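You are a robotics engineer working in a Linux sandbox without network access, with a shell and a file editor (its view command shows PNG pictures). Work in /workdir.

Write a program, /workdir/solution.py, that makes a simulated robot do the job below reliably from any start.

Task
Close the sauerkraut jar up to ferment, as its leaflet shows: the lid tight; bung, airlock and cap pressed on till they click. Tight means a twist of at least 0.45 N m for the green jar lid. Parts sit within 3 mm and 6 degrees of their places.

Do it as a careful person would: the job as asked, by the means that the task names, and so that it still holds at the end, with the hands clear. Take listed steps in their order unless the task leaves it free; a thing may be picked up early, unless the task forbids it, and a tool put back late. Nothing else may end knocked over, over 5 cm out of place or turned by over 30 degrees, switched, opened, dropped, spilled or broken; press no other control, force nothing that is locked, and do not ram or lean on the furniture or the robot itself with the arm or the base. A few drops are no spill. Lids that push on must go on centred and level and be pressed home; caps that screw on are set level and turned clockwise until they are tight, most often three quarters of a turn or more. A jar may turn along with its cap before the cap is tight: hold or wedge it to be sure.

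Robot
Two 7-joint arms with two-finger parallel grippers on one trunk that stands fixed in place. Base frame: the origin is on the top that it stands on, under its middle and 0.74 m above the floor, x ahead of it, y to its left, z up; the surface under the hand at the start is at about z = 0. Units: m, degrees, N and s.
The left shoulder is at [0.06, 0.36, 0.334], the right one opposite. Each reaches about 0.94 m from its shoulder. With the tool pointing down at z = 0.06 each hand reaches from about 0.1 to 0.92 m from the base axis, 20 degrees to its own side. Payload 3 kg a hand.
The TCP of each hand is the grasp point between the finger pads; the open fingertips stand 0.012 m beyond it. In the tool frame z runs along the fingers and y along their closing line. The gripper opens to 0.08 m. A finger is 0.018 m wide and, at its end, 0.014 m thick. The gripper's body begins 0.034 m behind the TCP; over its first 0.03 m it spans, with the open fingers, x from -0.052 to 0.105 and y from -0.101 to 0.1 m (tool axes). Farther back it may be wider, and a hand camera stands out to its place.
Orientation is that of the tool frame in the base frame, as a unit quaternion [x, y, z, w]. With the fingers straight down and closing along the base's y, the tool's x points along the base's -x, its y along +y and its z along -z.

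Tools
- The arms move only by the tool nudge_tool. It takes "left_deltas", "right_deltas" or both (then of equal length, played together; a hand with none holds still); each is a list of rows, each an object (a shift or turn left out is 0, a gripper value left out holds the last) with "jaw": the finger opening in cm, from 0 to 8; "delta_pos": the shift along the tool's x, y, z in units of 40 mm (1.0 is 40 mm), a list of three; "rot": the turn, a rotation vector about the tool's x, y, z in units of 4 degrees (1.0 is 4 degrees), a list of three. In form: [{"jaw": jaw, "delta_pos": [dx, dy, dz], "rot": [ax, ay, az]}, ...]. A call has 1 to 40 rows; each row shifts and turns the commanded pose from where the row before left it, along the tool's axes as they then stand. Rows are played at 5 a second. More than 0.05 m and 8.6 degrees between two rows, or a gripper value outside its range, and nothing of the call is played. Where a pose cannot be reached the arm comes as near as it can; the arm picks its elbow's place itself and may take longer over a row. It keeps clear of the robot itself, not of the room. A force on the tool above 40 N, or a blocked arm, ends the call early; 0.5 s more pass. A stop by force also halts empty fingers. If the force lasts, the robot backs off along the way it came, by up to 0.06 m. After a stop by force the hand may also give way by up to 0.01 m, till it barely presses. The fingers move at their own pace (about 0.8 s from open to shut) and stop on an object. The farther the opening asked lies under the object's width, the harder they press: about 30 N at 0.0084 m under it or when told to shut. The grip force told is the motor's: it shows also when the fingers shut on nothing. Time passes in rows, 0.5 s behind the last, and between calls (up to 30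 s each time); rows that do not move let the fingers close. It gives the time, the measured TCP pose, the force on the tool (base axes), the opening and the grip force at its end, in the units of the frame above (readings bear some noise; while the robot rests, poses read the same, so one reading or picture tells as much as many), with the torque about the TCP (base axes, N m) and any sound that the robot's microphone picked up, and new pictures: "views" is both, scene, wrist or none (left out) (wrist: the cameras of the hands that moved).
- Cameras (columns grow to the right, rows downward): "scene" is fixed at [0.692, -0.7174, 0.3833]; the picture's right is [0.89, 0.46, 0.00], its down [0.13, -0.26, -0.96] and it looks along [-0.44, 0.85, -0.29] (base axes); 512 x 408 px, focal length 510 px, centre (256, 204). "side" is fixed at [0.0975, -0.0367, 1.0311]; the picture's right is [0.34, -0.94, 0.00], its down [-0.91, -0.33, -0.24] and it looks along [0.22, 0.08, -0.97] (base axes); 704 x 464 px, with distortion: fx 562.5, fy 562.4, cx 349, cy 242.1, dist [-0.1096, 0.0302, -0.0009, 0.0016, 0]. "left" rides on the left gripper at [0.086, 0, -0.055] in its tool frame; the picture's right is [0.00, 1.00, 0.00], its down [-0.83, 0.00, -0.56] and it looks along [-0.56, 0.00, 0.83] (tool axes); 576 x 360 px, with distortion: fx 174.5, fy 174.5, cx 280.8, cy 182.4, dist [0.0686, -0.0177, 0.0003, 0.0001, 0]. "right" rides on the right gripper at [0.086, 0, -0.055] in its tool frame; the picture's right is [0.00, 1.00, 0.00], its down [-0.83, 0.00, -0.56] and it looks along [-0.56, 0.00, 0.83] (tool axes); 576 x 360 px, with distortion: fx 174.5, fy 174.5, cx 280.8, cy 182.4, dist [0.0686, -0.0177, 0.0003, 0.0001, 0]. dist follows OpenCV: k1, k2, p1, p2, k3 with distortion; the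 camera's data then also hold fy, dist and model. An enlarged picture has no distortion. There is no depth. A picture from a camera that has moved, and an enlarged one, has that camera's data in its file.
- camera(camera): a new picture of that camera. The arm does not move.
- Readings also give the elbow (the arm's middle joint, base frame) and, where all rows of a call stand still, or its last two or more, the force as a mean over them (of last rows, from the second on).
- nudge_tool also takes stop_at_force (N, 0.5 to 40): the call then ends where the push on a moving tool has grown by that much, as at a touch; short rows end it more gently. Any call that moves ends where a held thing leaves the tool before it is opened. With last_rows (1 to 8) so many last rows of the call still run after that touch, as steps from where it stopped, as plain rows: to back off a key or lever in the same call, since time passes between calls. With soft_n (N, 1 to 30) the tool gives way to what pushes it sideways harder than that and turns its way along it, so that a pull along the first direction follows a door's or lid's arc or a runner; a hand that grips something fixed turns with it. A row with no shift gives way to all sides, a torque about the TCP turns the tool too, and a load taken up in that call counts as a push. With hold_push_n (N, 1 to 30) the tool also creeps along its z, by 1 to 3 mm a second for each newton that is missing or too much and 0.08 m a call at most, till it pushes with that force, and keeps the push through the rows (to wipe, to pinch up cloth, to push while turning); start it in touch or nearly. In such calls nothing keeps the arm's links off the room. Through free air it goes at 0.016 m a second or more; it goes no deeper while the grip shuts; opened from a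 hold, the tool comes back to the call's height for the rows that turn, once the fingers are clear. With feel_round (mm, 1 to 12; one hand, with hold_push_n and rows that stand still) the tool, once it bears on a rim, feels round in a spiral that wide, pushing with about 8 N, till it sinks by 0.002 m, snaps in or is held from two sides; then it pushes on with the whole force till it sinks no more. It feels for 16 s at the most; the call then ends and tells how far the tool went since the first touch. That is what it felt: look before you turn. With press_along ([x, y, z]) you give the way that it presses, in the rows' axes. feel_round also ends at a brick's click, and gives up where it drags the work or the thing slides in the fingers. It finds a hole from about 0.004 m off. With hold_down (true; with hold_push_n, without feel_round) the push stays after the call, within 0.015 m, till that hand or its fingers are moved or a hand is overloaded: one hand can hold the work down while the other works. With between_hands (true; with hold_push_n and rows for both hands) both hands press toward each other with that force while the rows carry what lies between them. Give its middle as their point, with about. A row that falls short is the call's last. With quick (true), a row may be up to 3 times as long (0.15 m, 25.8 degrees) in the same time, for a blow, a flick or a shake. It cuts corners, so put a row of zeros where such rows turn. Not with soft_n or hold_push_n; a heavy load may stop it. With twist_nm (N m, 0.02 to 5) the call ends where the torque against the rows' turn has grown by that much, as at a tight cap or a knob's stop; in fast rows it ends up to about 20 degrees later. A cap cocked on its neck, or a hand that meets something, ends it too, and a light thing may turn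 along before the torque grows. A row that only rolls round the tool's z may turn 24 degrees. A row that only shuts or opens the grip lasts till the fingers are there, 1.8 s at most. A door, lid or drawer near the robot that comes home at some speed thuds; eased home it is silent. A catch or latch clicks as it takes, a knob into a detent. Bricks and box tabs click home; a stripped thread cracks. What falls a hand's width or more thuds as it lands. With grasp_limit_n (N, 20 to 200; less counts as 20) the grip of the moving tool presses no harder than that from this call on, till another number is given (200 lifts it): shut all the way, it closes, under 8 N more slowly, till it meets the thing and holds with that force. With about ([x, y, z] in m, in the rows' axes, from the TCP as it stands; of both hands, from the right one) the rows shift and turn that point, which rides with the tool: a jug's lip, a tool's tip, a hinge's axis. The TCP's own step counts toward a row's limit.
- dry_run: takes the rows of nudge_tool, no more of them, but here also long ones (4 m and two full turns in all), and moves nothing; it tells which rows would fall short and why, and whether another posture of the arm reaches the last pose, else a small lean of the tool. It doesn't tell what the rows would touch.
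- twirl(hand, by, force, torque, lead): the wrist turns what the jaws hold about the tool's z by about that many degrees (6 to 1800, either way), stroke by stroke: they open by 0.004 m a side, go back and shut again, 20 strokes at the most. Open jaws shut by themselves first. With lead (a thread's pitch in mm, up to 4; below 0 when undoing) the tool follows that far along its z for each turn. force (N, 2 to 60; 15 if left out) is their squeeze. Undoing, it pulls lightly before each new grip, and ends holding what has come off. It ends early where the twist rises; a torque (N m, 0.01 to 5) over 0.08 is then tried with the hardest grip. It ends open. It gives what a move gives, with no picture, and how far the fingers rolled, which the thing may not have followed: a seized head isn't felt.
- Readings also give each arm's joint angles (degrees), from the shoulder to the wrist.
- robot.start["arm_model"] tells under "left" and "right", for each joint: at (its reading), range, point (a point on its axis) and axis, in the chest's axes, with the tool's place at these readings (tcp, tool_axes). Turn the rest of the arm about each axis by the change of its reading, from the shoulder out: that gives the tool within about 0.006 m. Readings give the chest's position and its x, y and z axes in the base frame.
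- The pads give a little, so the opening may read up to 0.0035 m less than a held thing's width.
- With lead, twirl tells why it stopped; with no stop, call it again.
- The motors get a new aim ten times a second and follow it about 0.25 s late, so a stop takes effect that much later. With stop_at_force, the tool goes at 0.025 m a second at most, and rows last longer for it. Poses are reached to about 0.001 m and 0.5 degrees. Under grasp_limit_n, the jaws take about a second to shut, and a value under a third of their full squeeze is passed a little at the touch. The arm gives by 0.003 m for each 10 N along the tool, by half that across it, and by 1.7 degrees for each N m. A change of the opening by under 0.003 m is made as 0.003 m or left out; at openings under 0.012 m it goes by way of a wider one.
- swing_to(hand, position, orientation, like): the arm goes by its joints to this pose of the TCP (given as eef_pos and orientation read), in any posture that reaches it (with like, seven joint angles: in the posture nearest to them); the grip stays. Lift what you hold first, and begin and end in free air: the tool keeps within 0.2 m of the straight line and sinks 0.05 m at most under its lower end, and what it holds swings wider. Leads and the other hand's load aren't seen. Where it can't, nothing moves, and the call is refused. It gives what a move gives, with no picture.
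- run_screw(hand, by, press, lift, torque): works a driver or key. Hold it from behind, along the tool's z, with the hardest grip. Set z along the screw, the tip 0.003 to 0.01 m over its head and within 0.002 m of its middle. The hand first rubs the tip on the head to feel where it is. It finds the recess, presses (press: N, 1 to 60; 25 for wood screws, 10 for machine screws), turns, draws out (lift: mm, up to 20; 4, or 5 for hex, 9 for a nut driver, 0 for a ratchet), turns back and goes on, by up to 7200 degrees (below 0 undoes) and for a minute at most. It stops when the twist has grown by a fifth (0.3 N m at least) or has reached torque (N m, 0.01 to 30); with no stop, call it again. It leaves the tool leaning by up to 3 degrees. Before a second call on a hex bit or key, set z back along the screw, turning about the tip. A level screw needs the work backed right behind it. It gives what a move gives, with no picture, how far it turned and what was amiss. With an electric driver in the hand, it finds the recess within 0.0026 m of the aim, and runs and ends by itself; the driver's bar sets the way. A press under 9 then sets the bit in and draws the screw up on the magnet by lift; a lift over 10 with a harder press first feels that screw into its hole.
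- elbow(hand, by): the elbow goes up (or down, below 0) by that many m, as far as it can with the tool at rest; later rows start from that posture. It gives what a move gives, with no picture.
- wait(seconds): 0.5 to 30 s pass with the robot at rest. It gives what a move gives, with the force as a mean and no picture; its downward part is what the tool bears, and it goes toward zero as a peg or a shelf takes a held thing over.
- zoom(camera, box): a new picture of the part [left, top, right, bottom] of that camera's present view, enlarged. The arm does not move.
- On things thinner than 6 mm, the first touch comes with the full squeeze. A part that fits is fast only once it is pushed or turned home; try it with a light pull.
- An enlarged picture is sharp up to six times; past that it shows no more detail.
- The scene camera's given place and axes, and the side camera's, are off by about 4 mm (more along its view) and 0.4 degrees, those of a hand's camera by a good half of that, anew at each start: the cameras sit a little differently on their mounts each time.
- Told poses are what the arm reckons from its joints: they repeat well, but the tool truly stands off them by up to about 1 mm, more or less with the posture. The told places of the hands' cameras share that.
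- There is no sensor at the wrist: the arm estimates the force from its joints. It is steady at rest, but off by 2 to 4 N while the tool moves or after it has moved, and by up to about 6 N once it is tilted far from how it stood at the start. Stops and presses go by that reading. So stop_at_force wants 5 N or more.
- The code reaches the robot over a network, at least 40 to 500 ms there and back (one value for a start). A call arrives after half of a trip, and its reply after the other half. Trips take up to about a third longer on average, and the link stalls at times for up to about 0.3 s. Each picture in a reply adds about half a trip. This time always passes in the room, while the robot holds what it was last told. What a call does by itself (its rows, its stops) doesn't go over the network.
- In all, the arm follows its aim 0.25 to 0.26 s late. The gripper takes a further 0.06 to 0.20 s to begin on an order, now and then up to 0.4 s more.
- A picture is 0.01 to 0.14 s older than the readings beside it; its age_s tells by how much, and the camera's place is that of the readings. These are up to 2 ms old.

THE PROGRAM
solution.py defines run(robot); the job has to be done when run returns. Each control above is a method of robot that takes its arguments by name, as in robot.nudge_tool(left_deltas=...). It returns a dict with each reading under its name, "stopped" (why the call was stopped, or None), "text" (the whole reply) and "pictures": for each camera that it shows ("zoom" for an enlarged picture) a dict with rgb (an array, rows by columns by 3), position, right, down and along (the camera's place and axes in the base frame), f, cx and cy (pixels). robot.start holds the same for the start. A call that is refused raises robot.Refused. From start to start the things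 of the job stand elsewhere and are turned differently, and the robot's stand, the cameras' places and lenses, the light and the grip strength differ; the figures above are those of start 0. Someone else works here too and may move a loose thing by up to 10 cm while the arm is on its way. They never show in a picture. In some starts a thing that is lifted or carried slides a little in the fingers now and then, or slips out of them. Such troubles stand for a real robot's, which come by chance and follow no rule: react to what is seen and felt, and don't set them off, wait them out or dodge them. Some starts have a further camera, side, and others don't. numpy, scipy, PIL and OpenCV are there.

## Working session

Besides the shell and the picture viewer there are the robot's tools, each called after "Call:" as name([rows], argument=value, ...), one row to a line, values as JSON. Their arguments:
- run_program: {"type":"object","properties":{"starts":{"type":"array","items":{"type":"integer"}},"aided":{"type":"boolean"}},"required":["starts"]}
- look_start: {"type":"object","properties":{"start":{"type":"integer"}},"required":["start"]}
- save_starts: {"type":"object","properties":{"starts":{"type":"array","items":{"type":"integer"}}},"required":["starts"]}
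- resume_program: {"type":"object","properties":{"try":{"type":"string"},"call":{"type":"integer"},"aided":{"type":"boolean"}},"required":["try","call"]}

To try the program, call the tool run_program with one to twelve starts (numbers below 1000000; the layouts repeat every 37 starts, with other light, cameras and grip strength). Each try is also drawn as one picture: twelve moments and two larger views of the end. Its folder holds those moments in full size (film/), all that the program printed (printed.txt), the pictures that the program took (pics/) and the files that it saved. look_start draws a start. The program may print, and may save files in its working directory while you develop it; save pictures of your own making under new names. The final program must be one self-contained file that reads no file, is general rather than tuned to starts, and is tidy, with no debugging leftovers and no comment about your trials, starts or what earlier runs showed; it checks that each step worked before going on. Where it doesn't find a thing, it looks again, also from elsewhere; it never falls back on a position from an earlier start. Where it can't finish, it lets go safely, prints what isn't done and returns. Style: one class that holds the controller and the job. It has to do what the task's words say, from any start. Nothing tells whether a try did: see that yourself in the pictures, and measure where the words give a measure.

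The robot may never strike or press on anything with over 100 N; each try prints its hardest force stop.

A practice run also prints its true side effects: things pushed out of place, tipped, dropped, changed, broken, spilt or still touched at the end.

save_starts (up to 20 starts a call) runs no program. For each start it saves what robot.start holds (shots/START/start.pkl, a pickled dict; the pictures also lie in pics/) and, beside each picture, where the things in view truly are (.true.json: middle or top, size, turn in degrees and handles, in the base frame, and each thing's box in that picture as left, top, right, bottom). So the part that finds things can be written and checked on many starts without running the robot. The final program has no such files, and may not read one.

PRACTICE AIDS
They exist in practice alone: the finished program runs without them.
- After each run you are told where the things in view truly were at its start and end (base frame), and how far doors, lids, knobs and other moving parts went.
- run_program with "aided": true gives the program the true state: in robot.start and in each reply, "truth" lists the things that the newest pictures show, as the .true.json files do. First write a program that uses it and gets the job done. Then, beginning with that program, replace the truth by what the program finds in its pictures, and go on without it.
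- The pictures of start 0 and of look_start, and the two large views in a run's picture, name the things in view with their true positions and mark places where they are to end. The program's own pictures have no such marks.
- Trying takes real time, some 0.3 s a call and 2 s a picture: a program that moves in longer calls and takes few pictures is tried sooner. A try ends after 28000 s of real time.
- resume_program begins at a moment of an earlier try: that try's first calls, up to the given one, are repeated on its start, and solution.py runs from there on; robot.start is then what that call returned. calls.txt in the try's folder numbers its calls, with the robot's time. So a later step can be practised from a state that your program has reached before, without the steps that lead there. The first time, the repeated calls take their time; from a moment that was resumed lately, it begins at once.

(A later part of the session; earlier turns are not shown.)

```bash
cd /workdir && cat src/a_head.py src/e_move.py && cat dev/x3.txt && cat dev/log.py
```

```text
"""Closes a sauerkraut jar up to ferment, in the order that its leaflet shows.

The things are found with the hand cameras, by fitting their known shapes to the edges in the
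pictures. Grips and arm postures are chosen against a model of all that stands on the table.
Poses are 4 x 4 matrices in the base frame; a part's z axis points up when it is in its place.
Lengths are in metres, except in the tables of shapes (mm); angles are in degrees.
"""
from types import SimpleNamespace

import cv2
import numpy as np
from scipy.sparse.csgraph import dijkstra
from scipy.spatial import ConvexHull
from scipy.spatial.distance import cdist
from scipy.spatial.transform import Rotation

X, Y, Z = np.eye(3)


def unit(vector):
    return vector / (np.linalg.norm(vector, axis=-1, keepdims=True) + 1e-12)


def shift(offset):
    """The pose, or stack of poses, that shifts by offset."""
    offset = np.asarray(offset, float)
    pose = np.tile(np.eye(4), offset.shape[:-1] + (1, 1))
    pose[..., :3, 3] = offset
    return pose


def turn(axis, degrees):
    """The pose, or stack of poses, that turns about axis."""
    vector = np.radians(np.asarray(degrees, float))[..., None] * axis
    pose = shift(np.zeros_like(vector))
    pose[..., :3, :3] = Rotation.from_rotvec(vector.reshape(-1, 3)).as_matrix().reshape(
        vector.shape + (3,))
    return pose


def turn_of(pose):
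    """A pose's rotation vector in degrees."""
    return Rotation.from_matrix(pose[..., :3, :3]).as_rotvec(degrees=True)


def angle_between(first, second):
    return np.degrees(np.arccos(np.clip((unit(first) * unit(second)).sum(-1), -1, 1)))


def swivel(first, second):
    """The smallest turn that takes one direction to another."""
    return turn(unit(np.cross(first, second) + 1e-9 * X), angle_between(first, second))


def carry(pose, points):
    """Points given in a pose's frame, in the frame that the pose is given in."""
    return points @ np.swapaxes(pose[..., :3, :3], -1, -2) + pose[..., None, :3, 3]


def local(pose, points):
    return (points - pose[:3, 3]) @ np.linalg.inv(pose[:3, :3]).T


def grid(*values):
    """All combinations of the values, as one flat array for each."""
    return [column.ravel() for column in np.meshgrid(*values, indexing='ij')]


def beads(start, end, count):
    """A row of spheres (x, y, z, radius) in mm."""
    return list(np.linspace(start, end, count))


class Fermenter:
    """The controller and the job."""

    class Trouble(Exception):
        """A step did not work."""

    def __init__(self, robot):
        self.robot = robot
        self.reading = robot.start
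        self.lens = dict(robot.start['pictures'])
        self.camera = {hand: CAMERA for hand in HANDS}
        self.wood = {}
        self.poses = {}
        self.stack = []
        self.load = None
        self.hand = None
        self.shunned = {hand: [] for hand in HANDS}
        self.unseen_height = 0.27
        self.settled = True
        self.clicked = False
        self.thread_left = THREAD
        self.random = np.random.default_rng(0)

    # ----- Readings and plain moves -----

    def call(self, control, **arguments):
        self.reading = getattr(self.robot, control)(**arguments)
        self.settled = control == 'wait'
        self.clicked |= any(sound in self.reading['text'] for sound in ('snap', 'click'))
        if self.load and not self.holds(self.load.hand, self.load.width):
            self.lose_load()
        return self.reading

    def holds(self, hand, width):
        """Whether the fingers press on something of about this width."""
        return (-0.012 < self.opening(hand) - width < 0.003 and self.opening(hand) > 0.003
                and self.reading[f'{hand}_grip_force'] > 3)

    def lose_load(self):
        """Notes that the load has fallen: onto its seat if it hung over it, else onto the table."""
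        name, pose = self.load.name, self.placed()[self.load.name]
        if self.off_seat(name)[0] < 0.01:
            self.poses[name] = self.seat(name, STEPS[name].loose)
            self.stack.append(name)
        else:
            self.poses[name] = shift(Z * (BOARD / 2 - underside(name, pose))) @ pose
        self.load = None
        raise self.Trouble(f'the {name} has slipped out of the fingers')

    def tool(self, hand):
        pose = shift(self.reading[f'{hand}_eef_pos'])
        pose[:3, :3] = Rotation.from_quat(self.reading[f'{hand}_orientation']).as_matrix()
        return pose

    def joints(self, hand):
        return np.array(self.reading[f'{hand}_joint angles'])

    def opening(self, hand):
        return self.reading[f'{hand}_opening']

    def force(self, hand):
        return np.array(self.reading[f'{hand}_ft_force'])

    def twist(self, hand):
        return self.reading[f'{hand}_torque'][2]

    def play(self, hand, rows, **options):
        """Plays rows till their end or a stop; tells whether they were stopped."""
        for first in range(0, len(rows), 40):
            if self.call('nudge_tool', **{f'{hand}_deltas': rows[first:first + 40]},
                         **options)['stopped']:
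                return True
        return False

    def rows_to(self, hand, target, step):
        way = np.linalg.inv(self.tool(hand)) @ target
        offset, rotation = way[:3, 3], turn_of(way)
        count = int(max(np.linalg.norm(offset) / step, np.linalg.norm(rotation) / 6)) + 1
        turns = Rotation.from_rotvec(np.outer(np.arange(count), rotation / count), degrees=True)
        return [{'delta_pos': part.tolist(), 'rot': (rotation / count / 4).tolist()}
                for part in turns.inv().apply(offset / count / 0.04)]

    def glide(self, hand, target, step=0.015, **options):
        """Moves the tool along a straight line; tells whether it was stopped."""
        return self.play(hand, self.rows_to(hand, target, step), **options)

    def set_jaws(self, hand, opening, grip=FULL_GRIP):
        rows = [{'jaw': float(np.clip(opening * 100, 0, 8))}]
        if self.play(hand, rows, grasp_limit_n=grip):
            self.play(hand, rows)

    def lift(self, hand, height):
        self.glide(hand, shift(way_out(self.tool(hand)) * height) @ self.tool(hand))

    def lean_on(self, hand, newtons, roll=0):
        """One small step toward a push of so many newtons straight down; tells if it was stopped.

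        The arm sags outward under the load, which would tip the jar. So the step leans toward
        the shoulder, and gives way to what pushes it sideways. A roll follows the lid's thread."""
        force, tool = self.force(hand), self.tool(hand)
        inward = unit((SHOULDER[hand] - tool[:3, 3]) * [1, 1, 0])
        depth = np.clip((newtons - force[2]) * 0.00015, -0.003, 0.0025)
        step = depth * (0.2 * inward - Z) + force * [0.00006, 0.00006, 0] - PITCH * roll / 360 * Z
        row = {'delta_pos': (step @ tool[:3, :3] / 0.08).tolist(), 'rot': [0, 0, roll / 8]}
        return self.play(hand, [row, row])

    def bear_on(self, hand, newtons):
        """Pushes down in small steps till the push is that hard, or something clicks home."""
        for _ in range(20):
            if self.clicked or self.force(hand)[2] > newtons - 2 or self.lean_on(hand, newtons):
                return

    def ease_off(self, hand):
        """Takes a push back the way that it came, so that the jar is not drawn sideways."""
        for _ in range(8):
            if self.force(hand)[2] < 7 or self.lean_on(hand, 0):
                return

    # ----- Room to move in -----

    def gap(self, points, skip=()):
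        """How far points are from the table and the things on it."""
        gap = points[..., 2] - self.unseen_height
        low = points[..., 2] < 0.4
        nearest, points = gap[low], points[low]
        for name, pose in self.poses.items():
            if name not in skip:
                nearest = np.minimum(nearest, distance(SHAPES[name], local(pose, points)))
        gap[low] = nearest
        return gap

    def hand_room(self, tools, opening, skip=()):
        spheres = hand_spheres(opening)
        return (self.gap(carry(tools, spheres[:, :3]), skip) - spheres[:, 3]).min(-1)

    def arm_room(self, hand, frames, other_joints=None, leeway=0):
        """How far an arm keeps from the things and from the robot itself.

        A swing has to keep well away from the arm's own column; straight moves have some leeway."""
        def between(middles, radii, spheres):
            gaps = cdist(middles.reshape(-1, 3), spheres[:, :3]) - spheres[:, 3]
            return (gaps.min(1).reshape(len(middles), -1) - radii).min(1)

        middles, radii = arm_spheres(frames)
        other = OTHER[hand]
        if other_joints is None:
            other_joints = self.joints(other)
        other_frames = arm_frames(other, other_joints)
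        other_middles, other_radii = arm_spheres(other_frames)
        fingers = hand_spheres(self.opening(other))[:-len(PALM)]
        others = np.vstack([MAST, COLUMN + [*SHOULDER[other], 0]]
                           + [np.c_[points, other_radii] for points in other_middles]
                           + [np.c_[carry(tool, fingers[:, :3]), fingers[:, 3]]
                              for tool in other_frames[:, 7]])
        limbs = slice(3, -len(PALM))
        bulges = carry(frames[:, 1], BULGES)
        shoulder = np.linalg.norm(bulges[:, :, None] - middles[:, None, 7:], axis=-1)
        return np.min([
            (self.gap(middles[:, limbs]) - radii[limbs]).min(1),
            between(middles, radii, others),
            between(middles[:, 3:], radii[3:], COLUMN + [*SHOULDER[hand], -leeway]),
            (shoulder - BULGE_RADIUS + leeway - radii[7:]).min((1, 2))], 0)

    def travel_room(self, hand, joints):
        frames = arm_frames(hand, joints)
        room = np.min([self.arm_room(hand, frames), frames[:, 7, 2, 3] - 0.06,
                       self.hand_room(frames[:, 7], self.opening(hand))], 0)
        if self.load and self.load.hand == hand:
            rings = ring(*SHAPES[self.load.name].profile.T)
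            points = carry(frames[:, 7] @ self.load.pose, rings.reshape(-1, 3))
            room = np.minimum(room, self.gap(points).min(-1))
        return room

    def best_posture(self, hand, tracks, costs, other_joints=None):
        """The cheapest of the tracks of tool poses that the arm can follow, clear of everything.

        Gives its cost, its index and the posture at its first pose."""
        index = np.flatnonzero(np.isfinite(costs))
        last_joint = np.arange(JOINT_LOW[6] + 9, JOINT_HIGH[6] - 6, 6.0)
        first = arm_postures(hand, tracks[index, :1], last_joint).reshape(-1, 7)
        index = np.repeat(index, 4 * len(last_joint))
        costs = costs[index] + np.nan_to_num(np.abs(first - self.joints(hand)).max(1)) / 150
        costs += sum(3 * (np.abs(first - joints).max(1) < 25) for joints in self.shunned[hand])
        ranks = costs + strain(first)
        order = np.argsort(ranks)[:np.isfinite(ranks).sum()]
        for begin in range(0, min(len(order), 1500), 150):
            tried = order[begin:begin + 150]
            joints, worst = first[tried], 0
            for tools, leeway in zip(np.swapaxes(tracks[index[tried]], 0, 1), (0, 0.03)):
                joints, miss = follow(hand, joints, tools)
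                room = self.arm_room(hand, arm_frames(hand, joints), other_joints, leeway)
                here = (strain(joints) + (np.abs(joints - first[tried]).max(1) / 60) ** 2
                        + 0.008 / (np.abs(room) + 0.004))
                worst = np.maximum(worst, np.where((room > 0) & (miss < 0.001), here, np.inf))
            totals = costs[tried] + worst
            if np.isfinite(totals).any():
                best = tried[totals.argmin()]
                return totals.min(), index[best], first[best]
        raise self.Trouble(f'the {hand} arm has no posture for this')

    def route(self, hand, goal):
        """Postures between which the arm can swing clear of everything, the goal last."""
        def spare(postures):
            margins = at_ends + 0.0002 * cdist(postures, [start, goal])
            return self.travel_room(hand, postures) - np.minimum(margins.min(1), 0.012)

        start = self.joints(hand)
        at_ends = self.travel_room(hand, np.array([start, goal])) - 0.003
        stops = np.linspace(start, goal, 5)
        tools = shift(np.outer([0.04, 0.1, 0.2], Z))[:, None] @ arm_frames(hand, stops)[:, 7]
        raised = arm_postures(hand, tools, stops[:, 6])
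        raised = np.vstack([raised[np.abs(raised - stops[:, None]).max(-1) < 70],
                            stops - [0, 20, 0, 0, 0, 0, 0]])
        for spread in (8, 20, 40, 30) if at_ends[1] > -0.003 else ():
            loose = np.repeat(np.vstack([stops, raised]), 3, 0)
            nodes = np.vstack([raised, loose + self.random.normal(0, spread, loose.shape)])
            nodes = nodes[((nodes > JOINT_LOW + 4) & (nodes < JOINT_HIGH - 8)).all(1)]
            nodes = np.vstack([start, goal, nodes[spare(nodes) > 0.01]])
            lengths, free = cdist(nodes, nodes) + 30, set()
            for _ in range(150):
                before = dijkstra(lengths, indices=0, return_predecessors=True)[1]
                if before[1] < 0:
                    break
                path = [1]
                while path[0]:
                    path.insert(0, before[path[0]])
                for leg in sorted(set(zip(path, path[1:])) - free):
                    ends = nodes[list(leg)]
                    steps = np.linspace(*ends, int(np.ptp(ends, axis=0).max() / 2) + 2)
                    if spare(steps).min() < 0:
                        lengths[leg] = lengths[leg[::-1]] = 0
                        break
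                    free.add(leg)
                else:
                    return nodes[path[1:]]
        self.shunned[hand].append(goal)
        raise self.Trouble(f'the {hand} arm has no free way')

    def swing(self, hand, goal):
        """Goes to a posture by the joints, in shorter legs where a long one is refused.

        No leg takes the tool far, or the robot might choose a way of its own for it."""
        stops, stride = list(self.route(hand, goal)), 70
        for _ in range(60):
            way = stops[0] - self.joints(hand)
            path = arm_frames(hand, np.linspace(self.joints(hand), stops[0], 9))[:, 7, :3, 3]
            length = np.linalg.norm(np.diff(path, axis=0), axis=1).sum()
            legs = int(max(np.abs(way).max() / stride, length / 0.45)) + 1
            joints = self.joints(hand) + way / legs
            tool = arm_frames(hand, joints)[0, 7]
            try:
                self.call('swing_to', hand=hand, position=tool[:3, 3].tolist(),
                          orientation=Rotation.from_matrix(tool[:3, :3]).as_quat().tolist(),
                          like=joints.tolist())
            except self.robot.Refused:
                stride = np.abs(way / legs).max() / 2.2
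                if stride < 4:
                    break
                continue
            if self.reading['stopped']:
                raise self.Trouble(self.reading['stopped'])
            stops = stops[legs == 1:]
            if not stops:
                return
        self.shunned[hand].append(goal)
        raise self.Trouble(f'the {hand} arm does not swing there')

    def park(self, hand):
        if np.abs(self.joints(hand) - PARKED).max() > 10:
            self.swing(hand, PARKED)

    # ----- Pictures -----

    def eye(self, hand):
        return self.tool(hand) @ self.camera[hand]

    def picture(self, hand, middle, radius):
        """An enlarged picture of what lies within radius of a point."""
        if not self.settled:
            self.call('wait', seconds=0.5)
        lens, eye = self.lens[hand], self.eye(hand)
        size = np.array(lens['rgb'].shape[1::-1])
        points = local(eye, middle) + radius * np.array([X, -X, Y, -Y, Z, -Z])
        flat = np.clip(points[:, :2] / np.maximum(points[:, 2:], 0.01), -1.5, 1.5)
        bend = np.polyval([*lens['dist'][1::-1], 1], np.minimum((flat ** 2).sum(1), 2))
        pixels = np.clip(lens['f'] * flat * bend[:, None] + [lens['cx'], lens['cy']], 0, size)
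        half = size / 2 * np.clip((np.ptp(pixels, axis=0) / size).max(), 1 / 6, 1)
        centre = np.clip((pixels.min(0) + pixels.max(0)) / 2, half, size - half)
        box = [int(round(value)) for value in (*(centre - half), *(centre + half))]
        shot = self.robot.zoom(camera=hand, box=box)['pictures']['zoom']
        return self.view(hand, shot)

    def stand_back(self, hand, middle, span, heights, headings, slants=(5, 22, 38), skip=()):
        """Brings a camera to where it has a free view of a point from about this far."""
        heading, height, slant, far = grid(headings, heights, slants, (1, 1.3))
        sights = (shift(middle) @ turn(Z, heading) @ turn(Y, height - 90)
                  @ shift(np.outer(far * span, Z)))
        tools = sights @ POINTING_DOWN @ turn(Y, slant) @ shift(-CAMERA[:3, 3])
        line = middle + np.linspace(0.1, 0.8, 12)[:, None] * (sights[:, None, :3, 3] - middle)
        hidden = np.clip(1 - self.gap(line, skip).min(1) / 0.02, 0, 3)
        free = self.hand_room(tools, self.opening(hand)) > 0.02
        costs = np.where(free, 2 * hidden + 3 * far, np.inf)
        self.park(OTHER[hand])
        self.swing(hand, self.best_posture(hand, tools[:, None], costs)[2])

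h='left'; w=STEPS['lid'].holds[0,1]; T=s.robot.truth; s.thread_left=0; s.clicked=False; s.tw=[]
g=lambda: (np.subtract(T[NAMES['guard']]['centre'],T[NAMES['jar']]['centre'])[:2]*1000).round()
s.robot.camera(camera='scene'); rng=np.random.default_rng(1)
for k in range(36):
    if k%6==0: s.lift(h,0.04); s.poses['lid'][:2,3]=T[NAMES['lid']]['centre'][:2]; s.over_lid(h); s.robot.camera(camera='scene')
    var='AB'[k%2]; off=(0.0015,-0.0015,0.002)[k//2%3]
    s.roll(h,20)
    knob=np.array([*T[NAMES['lid']]['centre'][:2],s.poses['lid'][2,3]+KNOB])+off*s.tool(h)[:3,1]*[1,1,0]
    G=[g()]; F=[]; tl=[]
    def st():
        G.append(g()); F.append('%d/%d'%(round(np.hypot(*s.force(h)[:2])),s.force(h)[2])); tl.append(T[NAMES['jar']]['tilt'])
    s.glide(h,s.upright(h,knob+0.003*Z),0.004,stop_at_force=7); s.glide(h,s.upright(h,knob),0.001,stop_at_force=9)
    if var=='B': s.bear_on(h,18)
    st(); Fermenter.set_jaws(s,h,0,FIRM_GRIP); st()
    s.bear_on(h,12)
    for i in range(5): s.lean_on(h,24,0.8)
    st()
    if var=='A': s.ease_off(h); st(); s.set_jaws(h,w+0.009); st()
    else: s.set_jaws(h,w+0.009); st(); s.ease_off(h); st()
    s.glide(h,shift(Z*0.008)@s.tool(h),0.003); s.glide(h,shift(Z*0.018)@s.tool(h)); st()
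    s.log('@',var,off,'d',np.linalg.norm(np.diff(G,axis=0),axis=1),'tot %.1f'%np.linalg.norm(G[-1]-G[0]),G[-1],' '.join(F),max(tl))


# ---------------- development wrapper ----------------
import pickle,time,sys,traceback
NAMES={'jar':'sauerkraut jar','guard':'cabbage guard','weight':'stoneware weight','seal':'jar seal','lid':'green jar lid','bung':'rubber bung','body':'airlock body','bell':'airlock bell','cap':'airlock cap','large board':'jar parts board','small board':'airlock board','leaflet':'fermenting jar leaflet'}
np.set_printoptions(precision=1,suppress=True,linewidth=200)
class Proxy:
    def __init__(p,robot): p.r=robot; p.n=0; p.start=robot.start; p.Refused=robot.Refused; p.truth={}; p.off=np.zeros(2); p.note(robot.start)
    def note(p,r):
        for t in r.get('truth') or []:
            o=p.truth.get(t['name']); p.truth[t['name']]=t
            if o and np.linalg.norm(np.subtract(o['centre'],t['centre']))>0.004 and 's' in p.__dict__:
                k=[k for k in NAMES if NAMES[k]==t['name']][0]
                if not (p.s.load and p.s.load.name==k) and not (k in STEPS and o['centre'][2]>0.1): p.s.log('!! MOVED',k,o['centre'],o['tilt'],'->',t['centre'],t['tilt'])
        if 's' in p.__dict__ and 'guard' in p.s.stack and r.get('truth') and NAMES['guard'] in p.truth:
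            o=np.round(np.subtract(p.truth[NAMES['guard']]['centre'],p.truth[NAMES['jar']]['centre'])[:2]*1000)
            if np.abs(o-p.off).max()>1.5: p.off=o; p.s.log('!! GUARD',o)
    def __getattr__(p,k):
        def f(**a):
            try: r=getattr(p.r,k)(**a)
            except p.Refused as e: p.s.log('   refused',k,a.get('hand'),np.array(a.get('like',0)),str(e)[:130]); raise
            p.n+=1; p.note(r); return r
        return f
STATE=('hand','thread_left','clicked','camera','wood','poses','stack','load','unseen_height')
class Dev(Fermenter):
    def __init__(s,robot):
        Fermenter.__init__(s,Proxy(robot)); s.nv=0; s.troubles=[]; s.g=open('swings.txt','w'); s.robot.s=s; s.f=open('log.txt','w')
    def log(s,*a): print('[%d %.0f]'%(s.robot.n,s.reading['clock']),*a,file=s.f,flush=True)
    def mark(s,t): s.log('*',t)
    def state(s): return pickle.loads(pickle.dumps({k:getattr(s,k) for k in STATE}))
    def snap(s,tag):
        pickle.dump(dict(s.state(),reading={k:v for k,v in s.reading.items() if k!='pictures'},lens={h:{k:v for k,v in s.lens[h].items()} for h in HANDS}),open('s%03d_%s.pkl'%(s.robot.n,tag),'wb'))
    def call(s,control,**a):
        r=Fermenter.call(s,control,**a)
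        if control=='swing_to': print(s.robot.n,a['hand'],np.array(a['like']),s.joints(a['hand']),file=s.g,flush=True)
        h=a.get('hand') or ('left' if 'left_deltas' in a else 'right')
        extra=[l[:260] for l in r['text'].split('\n') if l.strip() and not l.startswith(('clock','stops so far','head pan','left_','right_','chest','left joints','right joints','stopped'))]
        if r['stopped'] or extra or 'hold_push_n' in a: s.log('  ',control,h,{k:v for k,v in a.items() if 'deltas' not in k and k not in('position','orientation','like')},(r['stopped'] or '')[:70],extra,'F',s.force(h),'T',r[h+'_torque'],'at',s.tool(h)[:3,3]*1000,*((s.opening(h),r[h+'_grip_force']) if 'left the' in (r['stopped'] or '') else ()))
        return r
    def view(s,hand,shot):
        v=Fermenter.view(s,hand,shot); v.n=s.nv
        v.d=dict(shot,hand=hand,tool=s.tool(hand),opening=s.opening(hand),joints={h:s.joints(h) for h in HANDS},truth=dict(s.robot.truth),state=s.state())
        pickle.dump(v.d,open('v%03d.pkl'%s.nv,'wb')); s.nv+=1
        return v
    def best_fit(s,view,name,guesses,slack):
        t0=time.process_time(); r=p,sup,fill=Fermenter.best_fit(s,view,name,guesses,slack); ok=sup>(sys._getframe(1).f_locals['enough'] or 0.72-fill/5)
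        by=sys._getframe(2).f_code.co_name
        view.d.update(name=name,guesses=guesses,slack=slack,result=p if ok else None,by=by); pickle.dump(view.d,open('v%03d.pkl'%view.n,'wb'))
        c=carry(p,SHAPES[name].middle[None]*(0.5/0.65 if name=='body' else 1))[0]; t=s.robot.truth.get(NAMES.get(name))
        if SHAPES[name].table is None: c=p[:3,3]; t=t and dict(t,centre=[*t['centre'][:2],0])
        s.log('v%d'%view.n,by,name,'OK' if ok else 'NO','sup %.2f fill %.2f'%(sup,fill),'at',c*1000,'tilt %.1f'%angle_between(p[:3,2],Z),*(('err',(c-t['centre'])*1000,t['tilt']) if t else ()),'%.1fs'%(time.process_time()-t0))
        return r
    def take(s,name,grip,tries):
        s.snap('take_'+name); s.log('take',name,grip.hand,'tcp',grip.pose[:3,3]*1000,'tilt %d'%round(np.degrees(np.arctan2(-grip.pose[2,0],-grip.pose[2,2]))),'open',grip.opening,grip.joints)
        Fermenter.take(s,name,grip,tries); s.log('held',s.opening(grip.hand),s.reading[grip.hand+'_grip_force'])
    def set_jaws(s,hand,o,*a):
        Fermenter.set_jaws(s,hand,o,*a)
        if o==0: s.log('  shut',s.opening(hand),s.reading[hand+'_grip_force'])
    def check_load(s):
        old=s.load.pose; Fermenter.check_load(s); m=SHAPES[s.load.name].middle[None]
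        s.log('  in hand moved',(carry(s.load.pose,m)-carry(old,m))[0]*1000,turn_of(swivel(old[:3,2],s.load.pose[:3,2])))
    def let_go(s):
        s.log('* let go',np.array(s.off_seat(s.load.name))*[1000,1000,1]); Fermenter.let_go(s)
    def seen_on_seat(s,hand,name):
        r=Fermenter.seen_on_seat(s,hand,name); s.log('* off seat',name,r,np.array(s.off_seat(name))*[1000,1000,1]); return r
    def centre(s,hand,name):
        s.log('* centre',name,*s.bell(name)); n=s.robot.n; Fermenter.centre(s,hand,name)
        if n!=s.robot.n: s.log('* centred',name,*s.bell(name))
    def bell(s,k):
        T=s.robot.truth; h=SHAPES[k].height; o=(carry(s.poses[k],Z[None]*h)[0]-s.seat(k,h)[:3,3])*1000
        return (o,'true',np.subtract(T[NAMES[k]]['centre'],T[NAMES['body' if k=='bell' else 'jar']]['centre'])[:2]*1000,T[NAMES[k]]['tilt']) if T else (o,)
    def run_down(s,hand):
        s.tw=[]; Fermenter.run_down(s,hand); s.log('* run down',round(s.thread_left),s.force(hand))
    def idle_twist(s,hand):
        s.tw=[]; s.idle=Fermenter.idle_twist(s,hand); s.log('* TWIST idle %.2f'%s.idle,[t.split('/')[0] for t in s.tw],s.joints(hand)); s.tw=[]; return s.idle
    def screw_on(s,hand):
        Fermenter.screw_on(s,hand)
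    def bear_on(s,hand,n):
        Fermenter.bear_on(s,hand,n)
        if sys._getframe(1).f_code.co_name=='press': k=s.stack[-1]; s.log('* press',s.force(hand),'%.1f'%(1000*(s.tool(hand)[2,3]-0.012-SHAPES[k].height-s.seat(k)[2,3])))
    def twist(s,hand):
        t=Fermenter.twist(s,hand); s.tw.append('%d/%d/%d'%(round(t*100),s.force(hand)[2],np.hypot(*s.force(hand)[:2]))); return t
    def yaws(s):
        if not s.robot.truth: return ''
        s.robot.camera(camera='scene'); T=s.robot.truth; return 'jar %d rel %d'%(T[NAMES['jar']]['yaw'],(T[NAMES['jar']]['yaw']-T[NAMES['lid']]['yaw'])%360)
    def grip_lid(s,hand,stroke):
        s.log('* grip lid',round(s.thread_left),s.yaws()); Fermenter.grip_lid(s,hand,stroke)
    def twist_tight(s,hand,push):
        s.tw=[]; r=Fermenter.twist_tight(s,hand,push); s.log('* TWIST',r,len(s.tw),' '.join(s.tw[-12:]),'z %.1f'%(s.tool(hand)[2,3]*1000),s.yaws()); return r
    def peek(s,hand):
        tool=s.tool(hand); top=s.poses['lid'][:3,3]+0.037*Z
        s.glide(hand,shift(top+0.075*Z-s.eye(hand)[:3,3]+0.03*Z)@tool); s.glide(hand,shift(top+0.075*Z-s.eye(hand)[:3,3])@s.tool(hand),0.008)
        v=s.picture(hand,top-0.02*Z,0.014); g=s.poses['jar']@shift(Z*.08)
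        lid,sup0=fit_edges(v,lambda p:s.edges(v,'lid',p),s.poses['lid'],Z*.03,np.array([.002,.002,.001,.2,.2,.2]),(14,7,3)); old=s.poses['lid']; s.poses['lid']=lid
        p,sup=max((fit_edges(v,lambda p:s.edges(v,'guard',p),shift(o)@g,Z*.033,np.array([.004,.004,.0005,.2,.2,.2]),(14,7,3)) for o in np.transpose(grid([-.002,0,.002],[-.002,0,.002],[0]))),key=lambda r:r[1].mean())
        s.poses['lid']=old; T=s.robot.truth
        s.log('* PEEK v%d'%v.n,(carry(p,Z[None]*.033)[0]-carry(lid,Z[None]*.03)[0])[:2]*1000,'%.2f %.2f'%(sup.mean(),sup0.mean()),T and np.subtract(T[NAMES['guard']]['centre'],T[NAMES['jar']]['centre'])[:2]*1000)
        s.lift(hand,0.03); s.glide(hand,tool)
    def lay_anew(s,name):
        s.log('* LAY ANEW',name); Fermenter.lay_anew(s,name)
    def drag(s,name):
        s.log('* LAY drag',name); Fermenter.drag(s,name)
    def add(s,name):
        s.snap('add_'+name); s.log('=== add',name)
        try: Fermenter.add(s,name)
        except Exception as e:
            s.log('* TROUBLE',repr(e)[:200],'' if isinstance(e,s.Trouble) else traceback.format_exc()[-600:]); s.troubles.append(str(e)[:60]); raise
        final(s,[k for k in ('guard','weight',name) if k in s.stack],False)
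def run(robot):
    s=Dev(robot)
    try: MAIN(s)
    except Exception as e:
        s.log(traceback.format_exc()[-500:]); s.snap('fail'); print('FAILED',repr(e))
    final(s); print(s.troubles)
def final(s,names=STEPS,pic=True):
    if not s.robot.truth: return
    if pic: s.robot.camera(camera='scene')
    T=s.robot.truth; j=np.array(T[NAMES['jar']]['centre'])
    s.log('FINAL' if pic else 'now',' '.join('%s %s t%d'%(k,np.int32(np.round((T[NAMES[k]]['centre']-j*[1,1,0])*1000)),T[NAMES[k]]['tilt']) for k in dict.fromkeys(names) if NAMES[k] in T))
def MAIN(s): s.run()
```

```bash
cd /workdir && cat src/f_find.py src/c_shapes.py; tail -5 solution.py | cut -c1-200
```

```text
    def view(self, hand, shot):
        rgb = np.float32(shot['rgb'])
        view = SimpleNamespace(hand=hand, eye=self.eye(hand), focal=shot['f'], rgb=rgb,
                               centre=np.array([shot['cx'], shot['cy']]), field=edge_field(rgb),
                               free=np.ones(rgb.shape[:2], np.float32))
        view.paper = np.zeros_like(view.free)
        if 'leaflet' in self.poses:
            view.paper = silhouette(view, SHAPES['leaflet'], self.poses['leaflet'])
        view.free[:3] = view.free[-3:] = view.free[:, :3] = view.free[:, -3:] = 0
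        for box in BLINDS:
            corners = np.transpose(grid(*box)) / 1000 + self.opening(hand) / 2 * Y
            for side in (1, -1):
                pixels = project(view, carry(self.tool(hand), corners * [1, side, 1]))[0]
                cv2.fillConvexPoly(view.free, cv2.convexHull(np.int32(pixels)), 0)
        return view

    def edges(self, view, name, pose):
        """The points and tangents of a thing's edges that would show at that pose."""
        shape, eye = SHAPES[name], view.eye[:3, 3]
        if shape.table is None:
            points, tangents = wire_edges(np.stack([shape.face, np.roll(shape.face, 1, 0)], 1), 40)
        else:
            points, tangents = round_edges(shape, local(pose, eye))
        points, tangents = carry(pose, points), tangents @ pose[:3, :3].T
        steps = np.arange(0.004, 0.16, 0.004)
        sights = points[:, None] + steps[:, None] * unit(eye - points)[:, None]
        seen = sample(view.free, project(view, points)[0][None])[0] > 0.99
        for other, place in self.placed().items():
            if other != name and seen.any() and SHAPES[other].table is not None:
                seen[seen] = distance(SHAPES[other], local(place, sights[seen])).min(1) > -0.0005
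        return points[seen], tangents[seen]

    def placed(self):
        """The poses of all things, the one in the hand included."""
        if not self.load:
            return self.poses
        return {**self.poses, self.load.name: self.tool(self.load.hand) @ self.load.pose}

    # ----- Finding things -----

    def likely_places(self, view, name, middle, radius, level):
        """Upright poses around a point at which the picture shows a thing's colour and size."""
        shape = SHAPES[name]
        x, y, yaw = grid(*[np.arange(-radius, radius, shape.spacing)] * 2, shape.yaws)
        near = np.hypot(x, y) < radius
        poses = shift(np.c_[x + middle[0], y + middle[1], 0 * x + level][near]) @ turn(Z, yaw[near])
        like, scores = likeness(view, self.wood[view.hand], shape.colour), 0
        corner = np.array(like.shape[::-1]) - 1
        for points, sign in ((shape.within, 1), (shape.around, -1)):
            pixels = np.clip(project(view, carry(poses, points))[0], 0, corner)
            values = np.where(view.free > 0, like, -0.6)[tuple(pixels.astype(int).T[::-1])]
            scores = scores + sign * values.mean(0) / 2
        middles = middle_of(name, poses)
        probes = middles * [1, 1, 0] + Z * (level + BOARD * (0.5 if 'board' in name else 1.2))
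        for other, place in self.poses.items():
            if other != name and not {name, other} <= set(self.stack):
                scores[distance(SHAPES[other], local(place, probes)) < -0.002] = -1
        for _ in range(4):
            best = scores.argmax()
            if scores[best] < 0.25:
                break
            yield poses[best]
            scores[np.linalg.norm(middles - middles[best], axis=1) < shape.reach] = -1

    def resting_poses(self, name, middle, level, spacing=15):
        """The ways in which a thing can lie on that level."""
        shape = SHAPES[name]
        return [shift([*middle[:2], level + height]) @ turn(Z, heading) @ turn(Y, tilt)
                @ shift(-shape.middle) for tilt, height in shape.rests
                for heading in np.arange(0, 360, spacing / max(np.sin(np.radians(tilt)), 0.01))]

    def best_matches(self, view, name, guesses, like, area):
        """The first few and the most telling of the guesses, each shifted to where it fits best."""
        shape, matches = SHAPES[name], []
        lines = view.field / (np.linalg.norm(view.field, axis=-1, keepdims=True) + 1)
        clues = shrink(np.dstack([like, lines * view.free[..., None]]))
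        for guess in guesses:
            pixels, _, _, doubled = edge_normals(view, *self.edges(view, name, guess))
            marks = np.dstack([silhouette(view, shape, guess) / area, np.zeros_like(lines)])
            marks[pixels[:, 1].astype(int), pixels[:, 0].astype(int), 1:] = doubled / 130
            score, move = slide(view, clues, shrink(marks), middle_of(name, guess),
                                0.015 + shape.reach / 10)
            matches.append((score, move @ guess))
        ranked = sorted(matches[3:], key=lambda match: -match[0])
        return [pose for _, pose in matches[:3] + ranked[:6]]

    def best_fit(self, view, name, guesses, slack):
        """The pose that explains the picture best, with how well its edges and its colour show.

        slack is in mm and degrees, along the base's axes, or the tool's for a thing in the hand."""
        shape, slack = SHAPES[name], np.array(slack) / [1000, 1000, 1000, 1, 1, 1]
        like = likeness(view, self.wood[view.hand], shape.colour)
        held = bool(self.load) and self.load.name == name
        axes = self.tool(view.hand)[:3, :3] if held else np.eye(3)
        area = max(silhouette(view, shape, guesses[0]).sum(), 50)
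        if not held:
            guesses = [guesses[0]] + self.best_matches(view, name, guesses, like, area)
        widest, fits = int(np.clip(np.sqrt(area) / 12, 5, 14)), []
        for start in guesses:
            pose, support = fit_edges(view, lambda pose: self.edges(view, name, pose), start,
                                      shape.middle, slack, (widest, widest // 2 + 1, 3), axes)
            mask = silhouette(view, shape, pose) * view.free
            cover = (like * mask).sum()
            strayed = (30 * np.linalg.norm(middle_of(name, pose) - middle_of(name, guesses[0]))
                       + 0.015 * angle_between(pose[:3, 2], guesses[0][:3, 2]))
            merit = cover / area + (support - 0.4).sum() / 100 - held * strayed
            fits.append((merit, support.mean(), cover / max(mask.sum(), 50), pose))
        _, support, fill, pose = max(fits, key=lambda fit: fit[0])
        return pose, support, fill

    def look_at(self, hand, name, guesses, slack, enough=0.6):
        """A thing's pose from an enlarged picture of it; None if it is not near these guesses.

        enough is the share of its edges that has to show; with None, its colour counts too."""
        view = self.picture(hand, middle_of(name, guesses[0]), SHAPES[name].reach + 0.012)
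        pose, support, fill = self.best_fit(view, name, guesses, slack)
        return pose if support > (enough or 0.72 - fill / 5) else None

    def calibrate(self, hand):
        """Finds where the camera truly sits by its view of the fingers."""
        tool, (points, tangents) = self.tool(hand), pad_edges(self.opening(hand))
        view = self.picture(hand, tool[:3, 3], 0.058)
        pose, support = max(
            (fit_edges(view, lambda pose: (carry(pose, points), tangents @ pose[:3, :3].T), guess,
                       np.zeros(3), [0.02] * 3 + [0.01] * 3, (14, 7, 3))
             for guess in tool @ shift(np.transpose(grid(*[[-0.003, 0, 0.003]] * 3)))),
            key=lambda fit: fit[1].mean())
        if support.mean() < 0.65:
            raise self.Trouble(f'the {hand} camera does not show the fingers')
        self.camera[hand] = shift(-local(tool, pose[:3, 3])) @ self.camera[hand]

    def overview(self, hand, spot):
        """A wide picture from high over a spot."""
        self.stand_back(hand, spot, 0.5, (80,), (-20, 0, 20), (20,))
        if hand not in self.wood:
            self.calibrate(hand)
        view = self.picture(hand, spot + 0.06 * X, 0.36)
        if hand not in self.wood:
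            table = np.transpose(grid(np.arange(0.14, 0.5, 0.01), np.arange(-0.5, 0.6, 0.01), [0]))
            pixels = project(view, table)[0][None]
            seen = sample(view.free, pixels) > 0.99
            self.wood[hand] = np.median(sample(view.rgb, pixels)[seen], 0)
        return view

    def search_areas(self, name, spot):
        """Where a thing may be in a wide picture of a spot: middles, radii and levels."""
        if name == 'stand':
            return [(pose[:3, 3], 0.075, BOARD) for other, pose in self.poses.items()
                    if other == 'small board']
        if name in self.stack:
            return [(spot, 0.3, self.poses[name][2, 3])]
        areas = [(spot, 0.42 if name == 'leaflet' else 0.3, 0)]
        if 'lid' in self.stack:
            areas.append((self.poses['lid'][:3, 3], 0.05, self.poses['lid'][2, 3] + 0.022))
        return areas

    def search(self, view, name, spot):
        """Tries the likely places of a thing in a wide picture; gives its pose or None."""
        loose = name in STEPS and name not in self.stack
        slack = (8, 8, 5, 10, 10, 10) if loose else (20, 20, 1, 0.2, 0.2, 5)
        enough = 0.6 if name in self.stack else None
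        for middle, radius, level in self.search_areas(name, spot):
            for place in self.likely_places(view, name, middle, radius, level):
                lying = loose and self.resting_poses(name, place[:3, 3], level + BOARD / 2)
                pose = self.look_at(view.hand, name, lying or [place], slack, enough)
                if pose is not None and not (loose and self.in_jar(name, pose)):
                    return pose
        return None

    def in_jar(self, name, pose):
        """Whether a pose lies inside the jar, whose glass can look like a clear part."""
        jar = self.poses.get('jar')
        return jar is not None and distance(SHAPES['jar'], local(jar, middle_of(name, pose))) < 0

    def survey(self):
        """Looks from one lookout after another till every thing is found."""
        for hand, *spot in LOOKOUTS:
            spot = np.array([*spot, 0])
            try:
                view = self.overview(hand, spot)
            except self.Trouble:
                continue
            for name in SHAPES:
                if name not in self.poses:
                    pose = self.search(view, name, spot)
                    if pose is not None:
                        self.poses[name] = pose
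            if len(self.poses) == len(SHAPES) and len(self.wood) == 2:
                break
        missing = [name for name in ('leaflet', 'jar', *STEPS) if name not in self.poses]
        if missing:
            raise self.Trouble('not found: ' + ', '.join(missing))
        self.stack, self.unseen_height = ['jar'], 0

    def find_again(self, name):
        """Looks for a thing that is not where it was, first from over its last place."""
        last = self.poses[name][:3, 3] * [1, 1, 0]
        spots = sorted((np.array([*spot, 0]) for _, *spot in LOOKOUTS),
                       key=lambda spot: np.linalg.norm(spot - last))
        for spot in [last] + spots:
            hand = self.load.hand if self.load else self.nearest_hands(spot)[0]
            try:
                pose = self.search(self.overview(hand, spot), name, spot)
            except self.Trouble:
                continue
            if pose is not None:
                return self.note(name, pose)
        raise self.Trouble(f'the {name} is nowhere to be seen')

    def note(self, name, pose):
        """Takes a thing's new pose; the jar and all that is on it shift together."""
        if name in self.stack:
            move = shift(middle_of(name, pose) - middle_of(name, self.poses[name]))
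            self.poses.update({other: move @ self.poses[other] for other in self.stack})
        self.poses[name] = pose

    def nearest_hands(self, point):
        return sorted(HANDS, key=lambda hand: np.linalg.norm(point - SHOULDER[hand]))

    def inspect(self, name):
        """Takes a close, slanting look at a loose part, along its axis if it lies."""
        span = 0.17 + SHAPES[name].radius
        for _ in range(3):
            pose = self.poses[name]
            middle = middle_of(name, pose)
            headings = np.arange(0, 360, 20)
            if abs(pose[2, 2]) < 0.7:
                headings = np.degrees(np.arctan2(pose[1, 2], pose[0, 2])) + np.add.outer(
                    [0, 180], [-40, -20, 0, 20, 40]).ravel()
            hand = self.nearest_hands(middle)[0]
            self.stand_back(hand, middle, span, (50, 62), headings, skip=(name,))
            guesses = [pose] + self.resting_poses(name, middle, underside(name, pose))
            pose = self.look_at(hand, name, guesses, (6, 6, 6, 12, 12, 12), None)
            if pose is not None:
                return self.note(name, pose)
            self.shunned[hand].append(self.joints(hand))
            self.find_again(name)
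        raise self.Trouble(f'the {name} cannot be made out')

# The things. A colour is told against the table's wood, as logarithms of the brightness and of
# red and blue over green.
CELL, RIM = 0.00025, 0.012
WOOD, DARK_WOOD = (0, 0, 0), (-0.43, 0.04, 0.15)
PAPER, GLARE = (0.32, -0.17, 0.31), (0.8, -0.2, 0.38)
TONES = np.array([[1 / 3, 1 / 3, 1 / 3], [1, -1, 0], [0, -1, 1]])
BOARD = 0.009


def ring(radii, height, count=16):
    """Points on level circles, the circles along the last but one axis."""
    radii, height = np.broadcast_arrays(np.atleast_1d(radii), height)
    return carry(turn(Z, np.arange(count) * 360 / count), np.c_[radii, 0 * radii, height])


def turned(colour, profile, coloured=None, bulk=0.5):
    """A solid of revolution from its (radius, height) profile, and that of its coloured part.

    bulk tells at what share of its height it seems to have its middle."""
    profile, coloured = np.array(profile) / 1000, np.array(coloured or profile) / 1000
    (bore, _), (radius, height) = profile.min(0), profile.max(0)
    mask = np.zeros((int((height + 2 * RIM) / CELL), int((radius + RIM) / CELL)), np.uint8)
    cv2.fillPoly(mask, [np.int32((profile + [0, RIM]) / CELL * 16)], 1, shift=4)
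    outside, inside = (cv2.distanceTransform(part, cv2.DIST_L2, 5) for part in (1 - mask, mask))
    hull = ConvexHull(np.vstack([profile, profile * [-1, 1]]) - [0, height * bulk])
    rests = [(np.degrees(np.arctan2(abs(across), -along)), -offset)
             for (across, along, offset), ends in zip(hull.equations, hull.points[hull.simplices])
             if across > -1e-6 and np.linalg.norm(ends[0] - ends[1]) > 0.009]
    rests.sort(key=lambda rest: (1 < rest[0] < 179, rest[0]))
    if radius > height:
        rests.append((np.degrees(np.arcsin(BOARD / radius)), height / 2))
    reach, level = np.hypot(radius, height / 2), height * 0.6
    return SimpleNamespace(
        colour=colour, profile=profile, coloured=coloured, radius=radius, height=height,
        reach=reach, middle=Z * height * bulk, table=(outside - inside) * CELL, rests=rests,
        spacing=max((radius - bore) / 5, 0.003), yaws=[0],
        within=ring(bore + (radius - bore) * np.array([0.35, 0.7]), level).reshape(-1, 3),
        around=ring(reach + np.array([0.004, 0.01]), level).reshape(-1, 3))


def block(colour, face, planes, yaws):
    """A convex body: the corners of the face that shows, and its planes (normal, offset)."""
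    face, planes = np.array(face) / 1000, np.array(planes, float)
    middle = face.mean(0)
    outline = np.linspace(face, np.roll(face, 1, 0), 6, endpoint=False).reshape(-1, 3) - middle
    return SimpleNamespace(
        colour=colour, face=face, reach=np.linalg.norm(face[0] - middle), middle=middle, table=None,
        normals=unit(planes[:, :3]), offsets=planes[:, 3] / 1000, spacing=0.012, yaws=yaws,
        within=middle + 0.86 * outline, around=middle + 1.14 * outline)


def board(half):
    face = [(half, half, 9), (-half, half, 9), (-half, -half, 9), (half, -half, 9)]
    planes = [(*normal, half) for normal in (X, -X, Y, -Y)] + [(*Z, 9)]
    return block(DARK_WOOD, face, planes, np.arange(0, 90, 6))


def distance(shape, points):
    """How far points, given in a shape's frame, lie outside it."""
    if shape.table is None:
        return (points @ shape.normals.T - shape.offsets).max(-1)
    rows, columns = (points[..., 2] + RIM) / CELL, np.hypot(points[..., 0], points[..., 1]) / CELL
    row = np.clip(rows, 0, shape.table.shape[0] - 1)
    column = np.minimum(columns, shape.table.shape[1] - 1)
    near = shape.table[(row + 0.5).astype(int), (column + 0.5).astype(int)]
    return near + np.hypot(rows - row, columns - column) * CELL


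SHAPES = {
    'leaflet': block(PAPER, [(-96.5, -210, 3), (-96.5, 210, 3), (55, 210, 265), (55, -210, 265)],
                     [(-262, 0, 151.5, 85), (*X, 97), (*Y, 210), (*-Y, 210), (*Z, 265)],
                     np.arange(-60, 61, 5)),
    'jar': turned((0.05, -0.18, -0.03), [
        (0, 0), (54, 0), (54, 89.4), (46, 98.6), (46, 118), (42, 118), (42, 98.6), (49.6, 89.4),
        (49.6, 79.5), (0, 79.5)], [(0, 56), (49.6, 56), (49.6, 79.5), (0, 79.5)]),
    'lid': turned((-0.3, -0.52, 0.08), [
        (47.5, 0), (50.4, 0), (50.4, 21.9), (23.6, 21.9), (23.6, 37), (8.8, 37), (8.8, 18),
        (47.5, 18)]),
    'seal': turned((-0.1, 0.43, -0.19), [
        (37.4, 0), (41.6, 0), (41.6, 7), (45.9, 7), (45.9, 12), (37.4, 12)]),
    'guard': turned((0.52, -0.21, 0.33), [
        (0, 0), (39, 0), (39, 4), (6, 4), (6, 31), (3.5, 35), (0, 35)]),
    'weight': turned((0, -0.37, 0.5), [(6.9, 0), (34, 0), (34, 11), (13, 11), (13, 28), (6.9, 28)]),
    'cap': turned((-0.43, 0.7, 0.23), [(18.5, 0), (21, 0), (21, 13), (0, 13), (0, 10), (18.5, 10)]),
    'bell': turned((-0.1, -0.04, -0.72), [
        (8, 0), (10.5, 0), (10.5, 35), (0, 35), (0, 33), (8, 33)]),
    'bung': turned((-0.98, -0.15, 0.32), [
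        (4.9, 0), (7.2, 0), (8.6, 2.7), (8.6, 13), (12.9, 13), (12.9, 25), (6, 25), (4.9, 23)]),
    'body': turned((0.22, -0.25, 0.4), [
        (0, 0), (3, 0), (4.3, 3), (4.3, 20), (11, 20), (18, 24.8), (18, 75), (15.5, 75), (15.5, 26),
        (0, 26)], bulk=0.65),
    'large board': board(125),
    'small board': board(80),
    'stand': turned(WOOD, [(4.8, 0), (20, 0), (20, 24), (4.8, 24)]),
}


def middle_of(name, pose):
    return carry(pose, SHAPES[name].middle[None])[..., 0, :]


def top_of(name, pose):
    """The middle of a round thing's upper end."""
    return pose[:3, 3] + pose[:3, 2] * SHAPES[name].height


def underside(name, pose):
    """The height of a round thing's lowest point."""
    return carry(pose, ring(*SHAPES[name].profile.T))[..., 2].min()


def fitting(host, seat, loose, holds, grip, press_jaws=None):
    """How a part goes on, in mm.

    seat: the height of its foot over its host's foot when it is home.
    loose: how much higher it stands when the hand has set it on.
    holds: where it can be pinched, as (way off the axis, width, lowest level, highest level).
    grip: the most that the fingers may press it with, in N.
    press_jaws: for a push fit, the opening with which both fingertips stand on its top."""
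    return SimpleNamespace(
        host=host, seat=seat / 1000, loose=loose / 1000, holds=np.array(holds) / 1000, grip=grip,
        press_jaws=press_jaws and press_jaws / 1000)


STEPS = {
    'guard': fitting('jar', 80, 0, [(0, 12, 6, 33)], FULL_GRIP),
    'weight': fitting('guard', 4, 0, [(0, 26, 12, 28), (0, 68, 0, 11)], FULL_GRIP),
    'seal': fitting('jar', 111, 5, [(41.6, 8.5, 4, 12), (-41.6, 8.5, 4, 12)], FULL_GRIP, 72),
    'lid': fitting('jar', 105, 7.5, [(0, 47.2, 22, 37)], FULL_GRIP),
    'bung': fitting('lid', 24, 10, [(0, 25.8, 13, 25), (0, 17.2, 2, 13)], LIGHT_GRIP, 4),
    'body': fitting('bung', 5, 8.5, [(0, 36, 26, 75)], LIGHT_GRIP, 20),
    'bell': fitting('body', 30, 19, [(0, 21, 0, 35)], LIGHT_GRIP),
    'cap': fitting('body', 66, 1.5, [(0, 42, 0, 13)], LIGHT_GRIP, 12),
}
SPINS = turn(Z, np.arange(0, 360, 15))
BLIND = 0.35  # With the tool's x raised more than this, its camera does not see a seat below.
DROP = 0.015  # How far over the table a part that is laid down is lined up.
KNOB = 0.0325  # Height of the TCP over the lid's foot when the fingers hold its knob.
PITCH, THREAD = 0.005, 540  # The lid's thread: lead for each turn, and degrees to its end.
TIGHT = 0.45  # The twist, in N m, at which the lid is tight.
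# Spots over which a hand takes its wide pictures, till all things are found.
LOOKOUTS = [('right', 0.38, -0.15), ('left', 0.34, 0.28), ('right', 0.3, 0.05),
            ('right', 0.3, -0.42), ('left', 0.3, 0.52), ('right', 0.55, -0.38),
            ('left', 0.55, 0.45), ('left', 0.45, 0), ('left', 0.14, 0.22), ('right', 0.14, -0.22)]


def grips_at(name, off_axis, width, low, high):
    """Tool poses, in a part's frame, at which the pads cover enough of a hold; tilts; costs."""
    shape = SHAPES[name]
    level, side, tilt = grid(np.arange(low - 0.008, high + 0.008, max((high - low) / 14, 0.001)),
                             np.arange(-2, 3) * 0.003, np.arange(-165, 181, 15))
    grips = shift(np.c_[side, off_axis + 0 * side, level]) @ POINTING_DOWN @ turn(Y, tilt)
    line = carry(np.linalg.inv(grips), np.linspace([0, off_axis, low], [0, off_axis, high], 100))
    covered = (np.abs(line[..., ::2] - [0, 0.0035]) < 0.0085).all(-1).mean(1) * (high - low)
    spheres = hand_spheres(width + 0.002)
    gaps = distance(shape, carry(shift(Z * -0.001) @ grips, spheres[:, :3])) - spheres[:, 3]
    good = (gaps.min(1) > 0) & (covered > 0.007)
    costs = (0.006 / (np.maximum(covered, 0.007) - 0.004) + 80 * np.abs(side)
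             + 4 * (tilt % 90 > 0) + 1.5 * (tilt > 20))
    return grips[good], tilt[good], costs[good]


def grips_on(name):
    """The width and the grips of each hold.

    A long part can also be taken by its ends, off its axis so that a pad bears on an open rim."""
    for hold in STEPS[name].holds:
        yield hold[1], *grips_at(name, *hold)
    shape, tilts = SHAPES[name], np.array([-90, 90])
    if shape.height > 1.5 * shape.radius:
        grips = shift(Z * shape.height / 2) @ turn(X, tilts) @ shift([-0.004, 0, -0.008])
        yield shape.height, grips, tilts, np.full(2, 8)


        st()
        if var=='A': s.ease_off(h); st(); s.set_jaws(h,w+0.009); st()
        else: s.set_jaws(h,w+0.009); st(); s.ease_off(h); st()
        s.glide(h,shift(Z*0.008)@s.tool(h),0.003); s.glide(h,shift(Z*0.018)@s.tool(h)); st()
        s.log('@',var,off,'d',np.linalg.norm(np.diff(G,axis=0),axis=1),'tot %.1f'%np.linalg.norm(G[-1]-G[0]),G[-1],' '.join(F),max(tl))
```

Call:
resume_program(try="094_start26", call=239, aided=true)

```text
start 26: the program ran to its end; ended at 1250 s after 711 calls; force stops 0; side effects: none; picture: runs/096_start26/film.png
truly, at the start (base frame, m): sauerkraut jar middle [0.406, -0.017, 0.059], turned -177.0 degrees; cabbage guard middle [0.261, 0.362, 0.027], turned -168.0 degrees; stoneware weight middle [0.284, 0.217, 0.024], turned -18.0 degrees; jar seal middle [0.442, 0.337, 0.015], turned -24.0 degrees; airlock bell middle [0.416, -0.138, 0.027], turned 177.0 degrees; green jar lid middle [0.434, 0.194, 0.028], turned -93.0 degrees; rubber bung middle [0.346, -0.169, 0.022], turned 153.0 degrees; airlock body middle [0.433, -0.267, 0.027], turned 80.0 degrees; airlock cap middle [0.339, -0.261, 0.016], turned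 -110.0 degrees; fermenting jar leaflet middle [0.639, -0.037, 0.133], turned -90.0 degrees; airlock board middle [0.371, -0.189, 0.017], turned -97.0 degrees; jar parts board middle [0.378, 0.257, 0.005], turned -93.0 degrees
truly, at the end (base frame, m): sauerkraut jar middle [0.419, -0.033, 0.059], turned 80.0 degrees; cabbage guard middle [0.422, -0.026, 0.097], turned 85.0 degrees; stoneware weight middle [0.422, -0.026, 0.098], turned 76.0 degrees; jar seal middle [0.419, -0.034, 0.117], turned -177.0 degrees; airlock bell middle [0.416, -0.138, 0.027], turned 177.0 degrees; green jar lid middle [0.419, -0.033, 0.123], turned -65.0 degrees; rubber bung middle [0.346, -0.169, 0.022], turned 153.0 degrees; airlock body middle [0.433, -0.267, 0.027], turned 80.0 degrees; airlock cap middle [0.339, -0.261, 0.016], turned -110.0 degrees; airlock board middle [0.371, -0.189, 0.017], turned -97.0 degrees; fermenting jar leaflet middle [0.639, -0.037, 0.133], turned -90.0 degrees; jar parts board middle [0.378, 0.257, 0.005], turned -93.0 degrees
```

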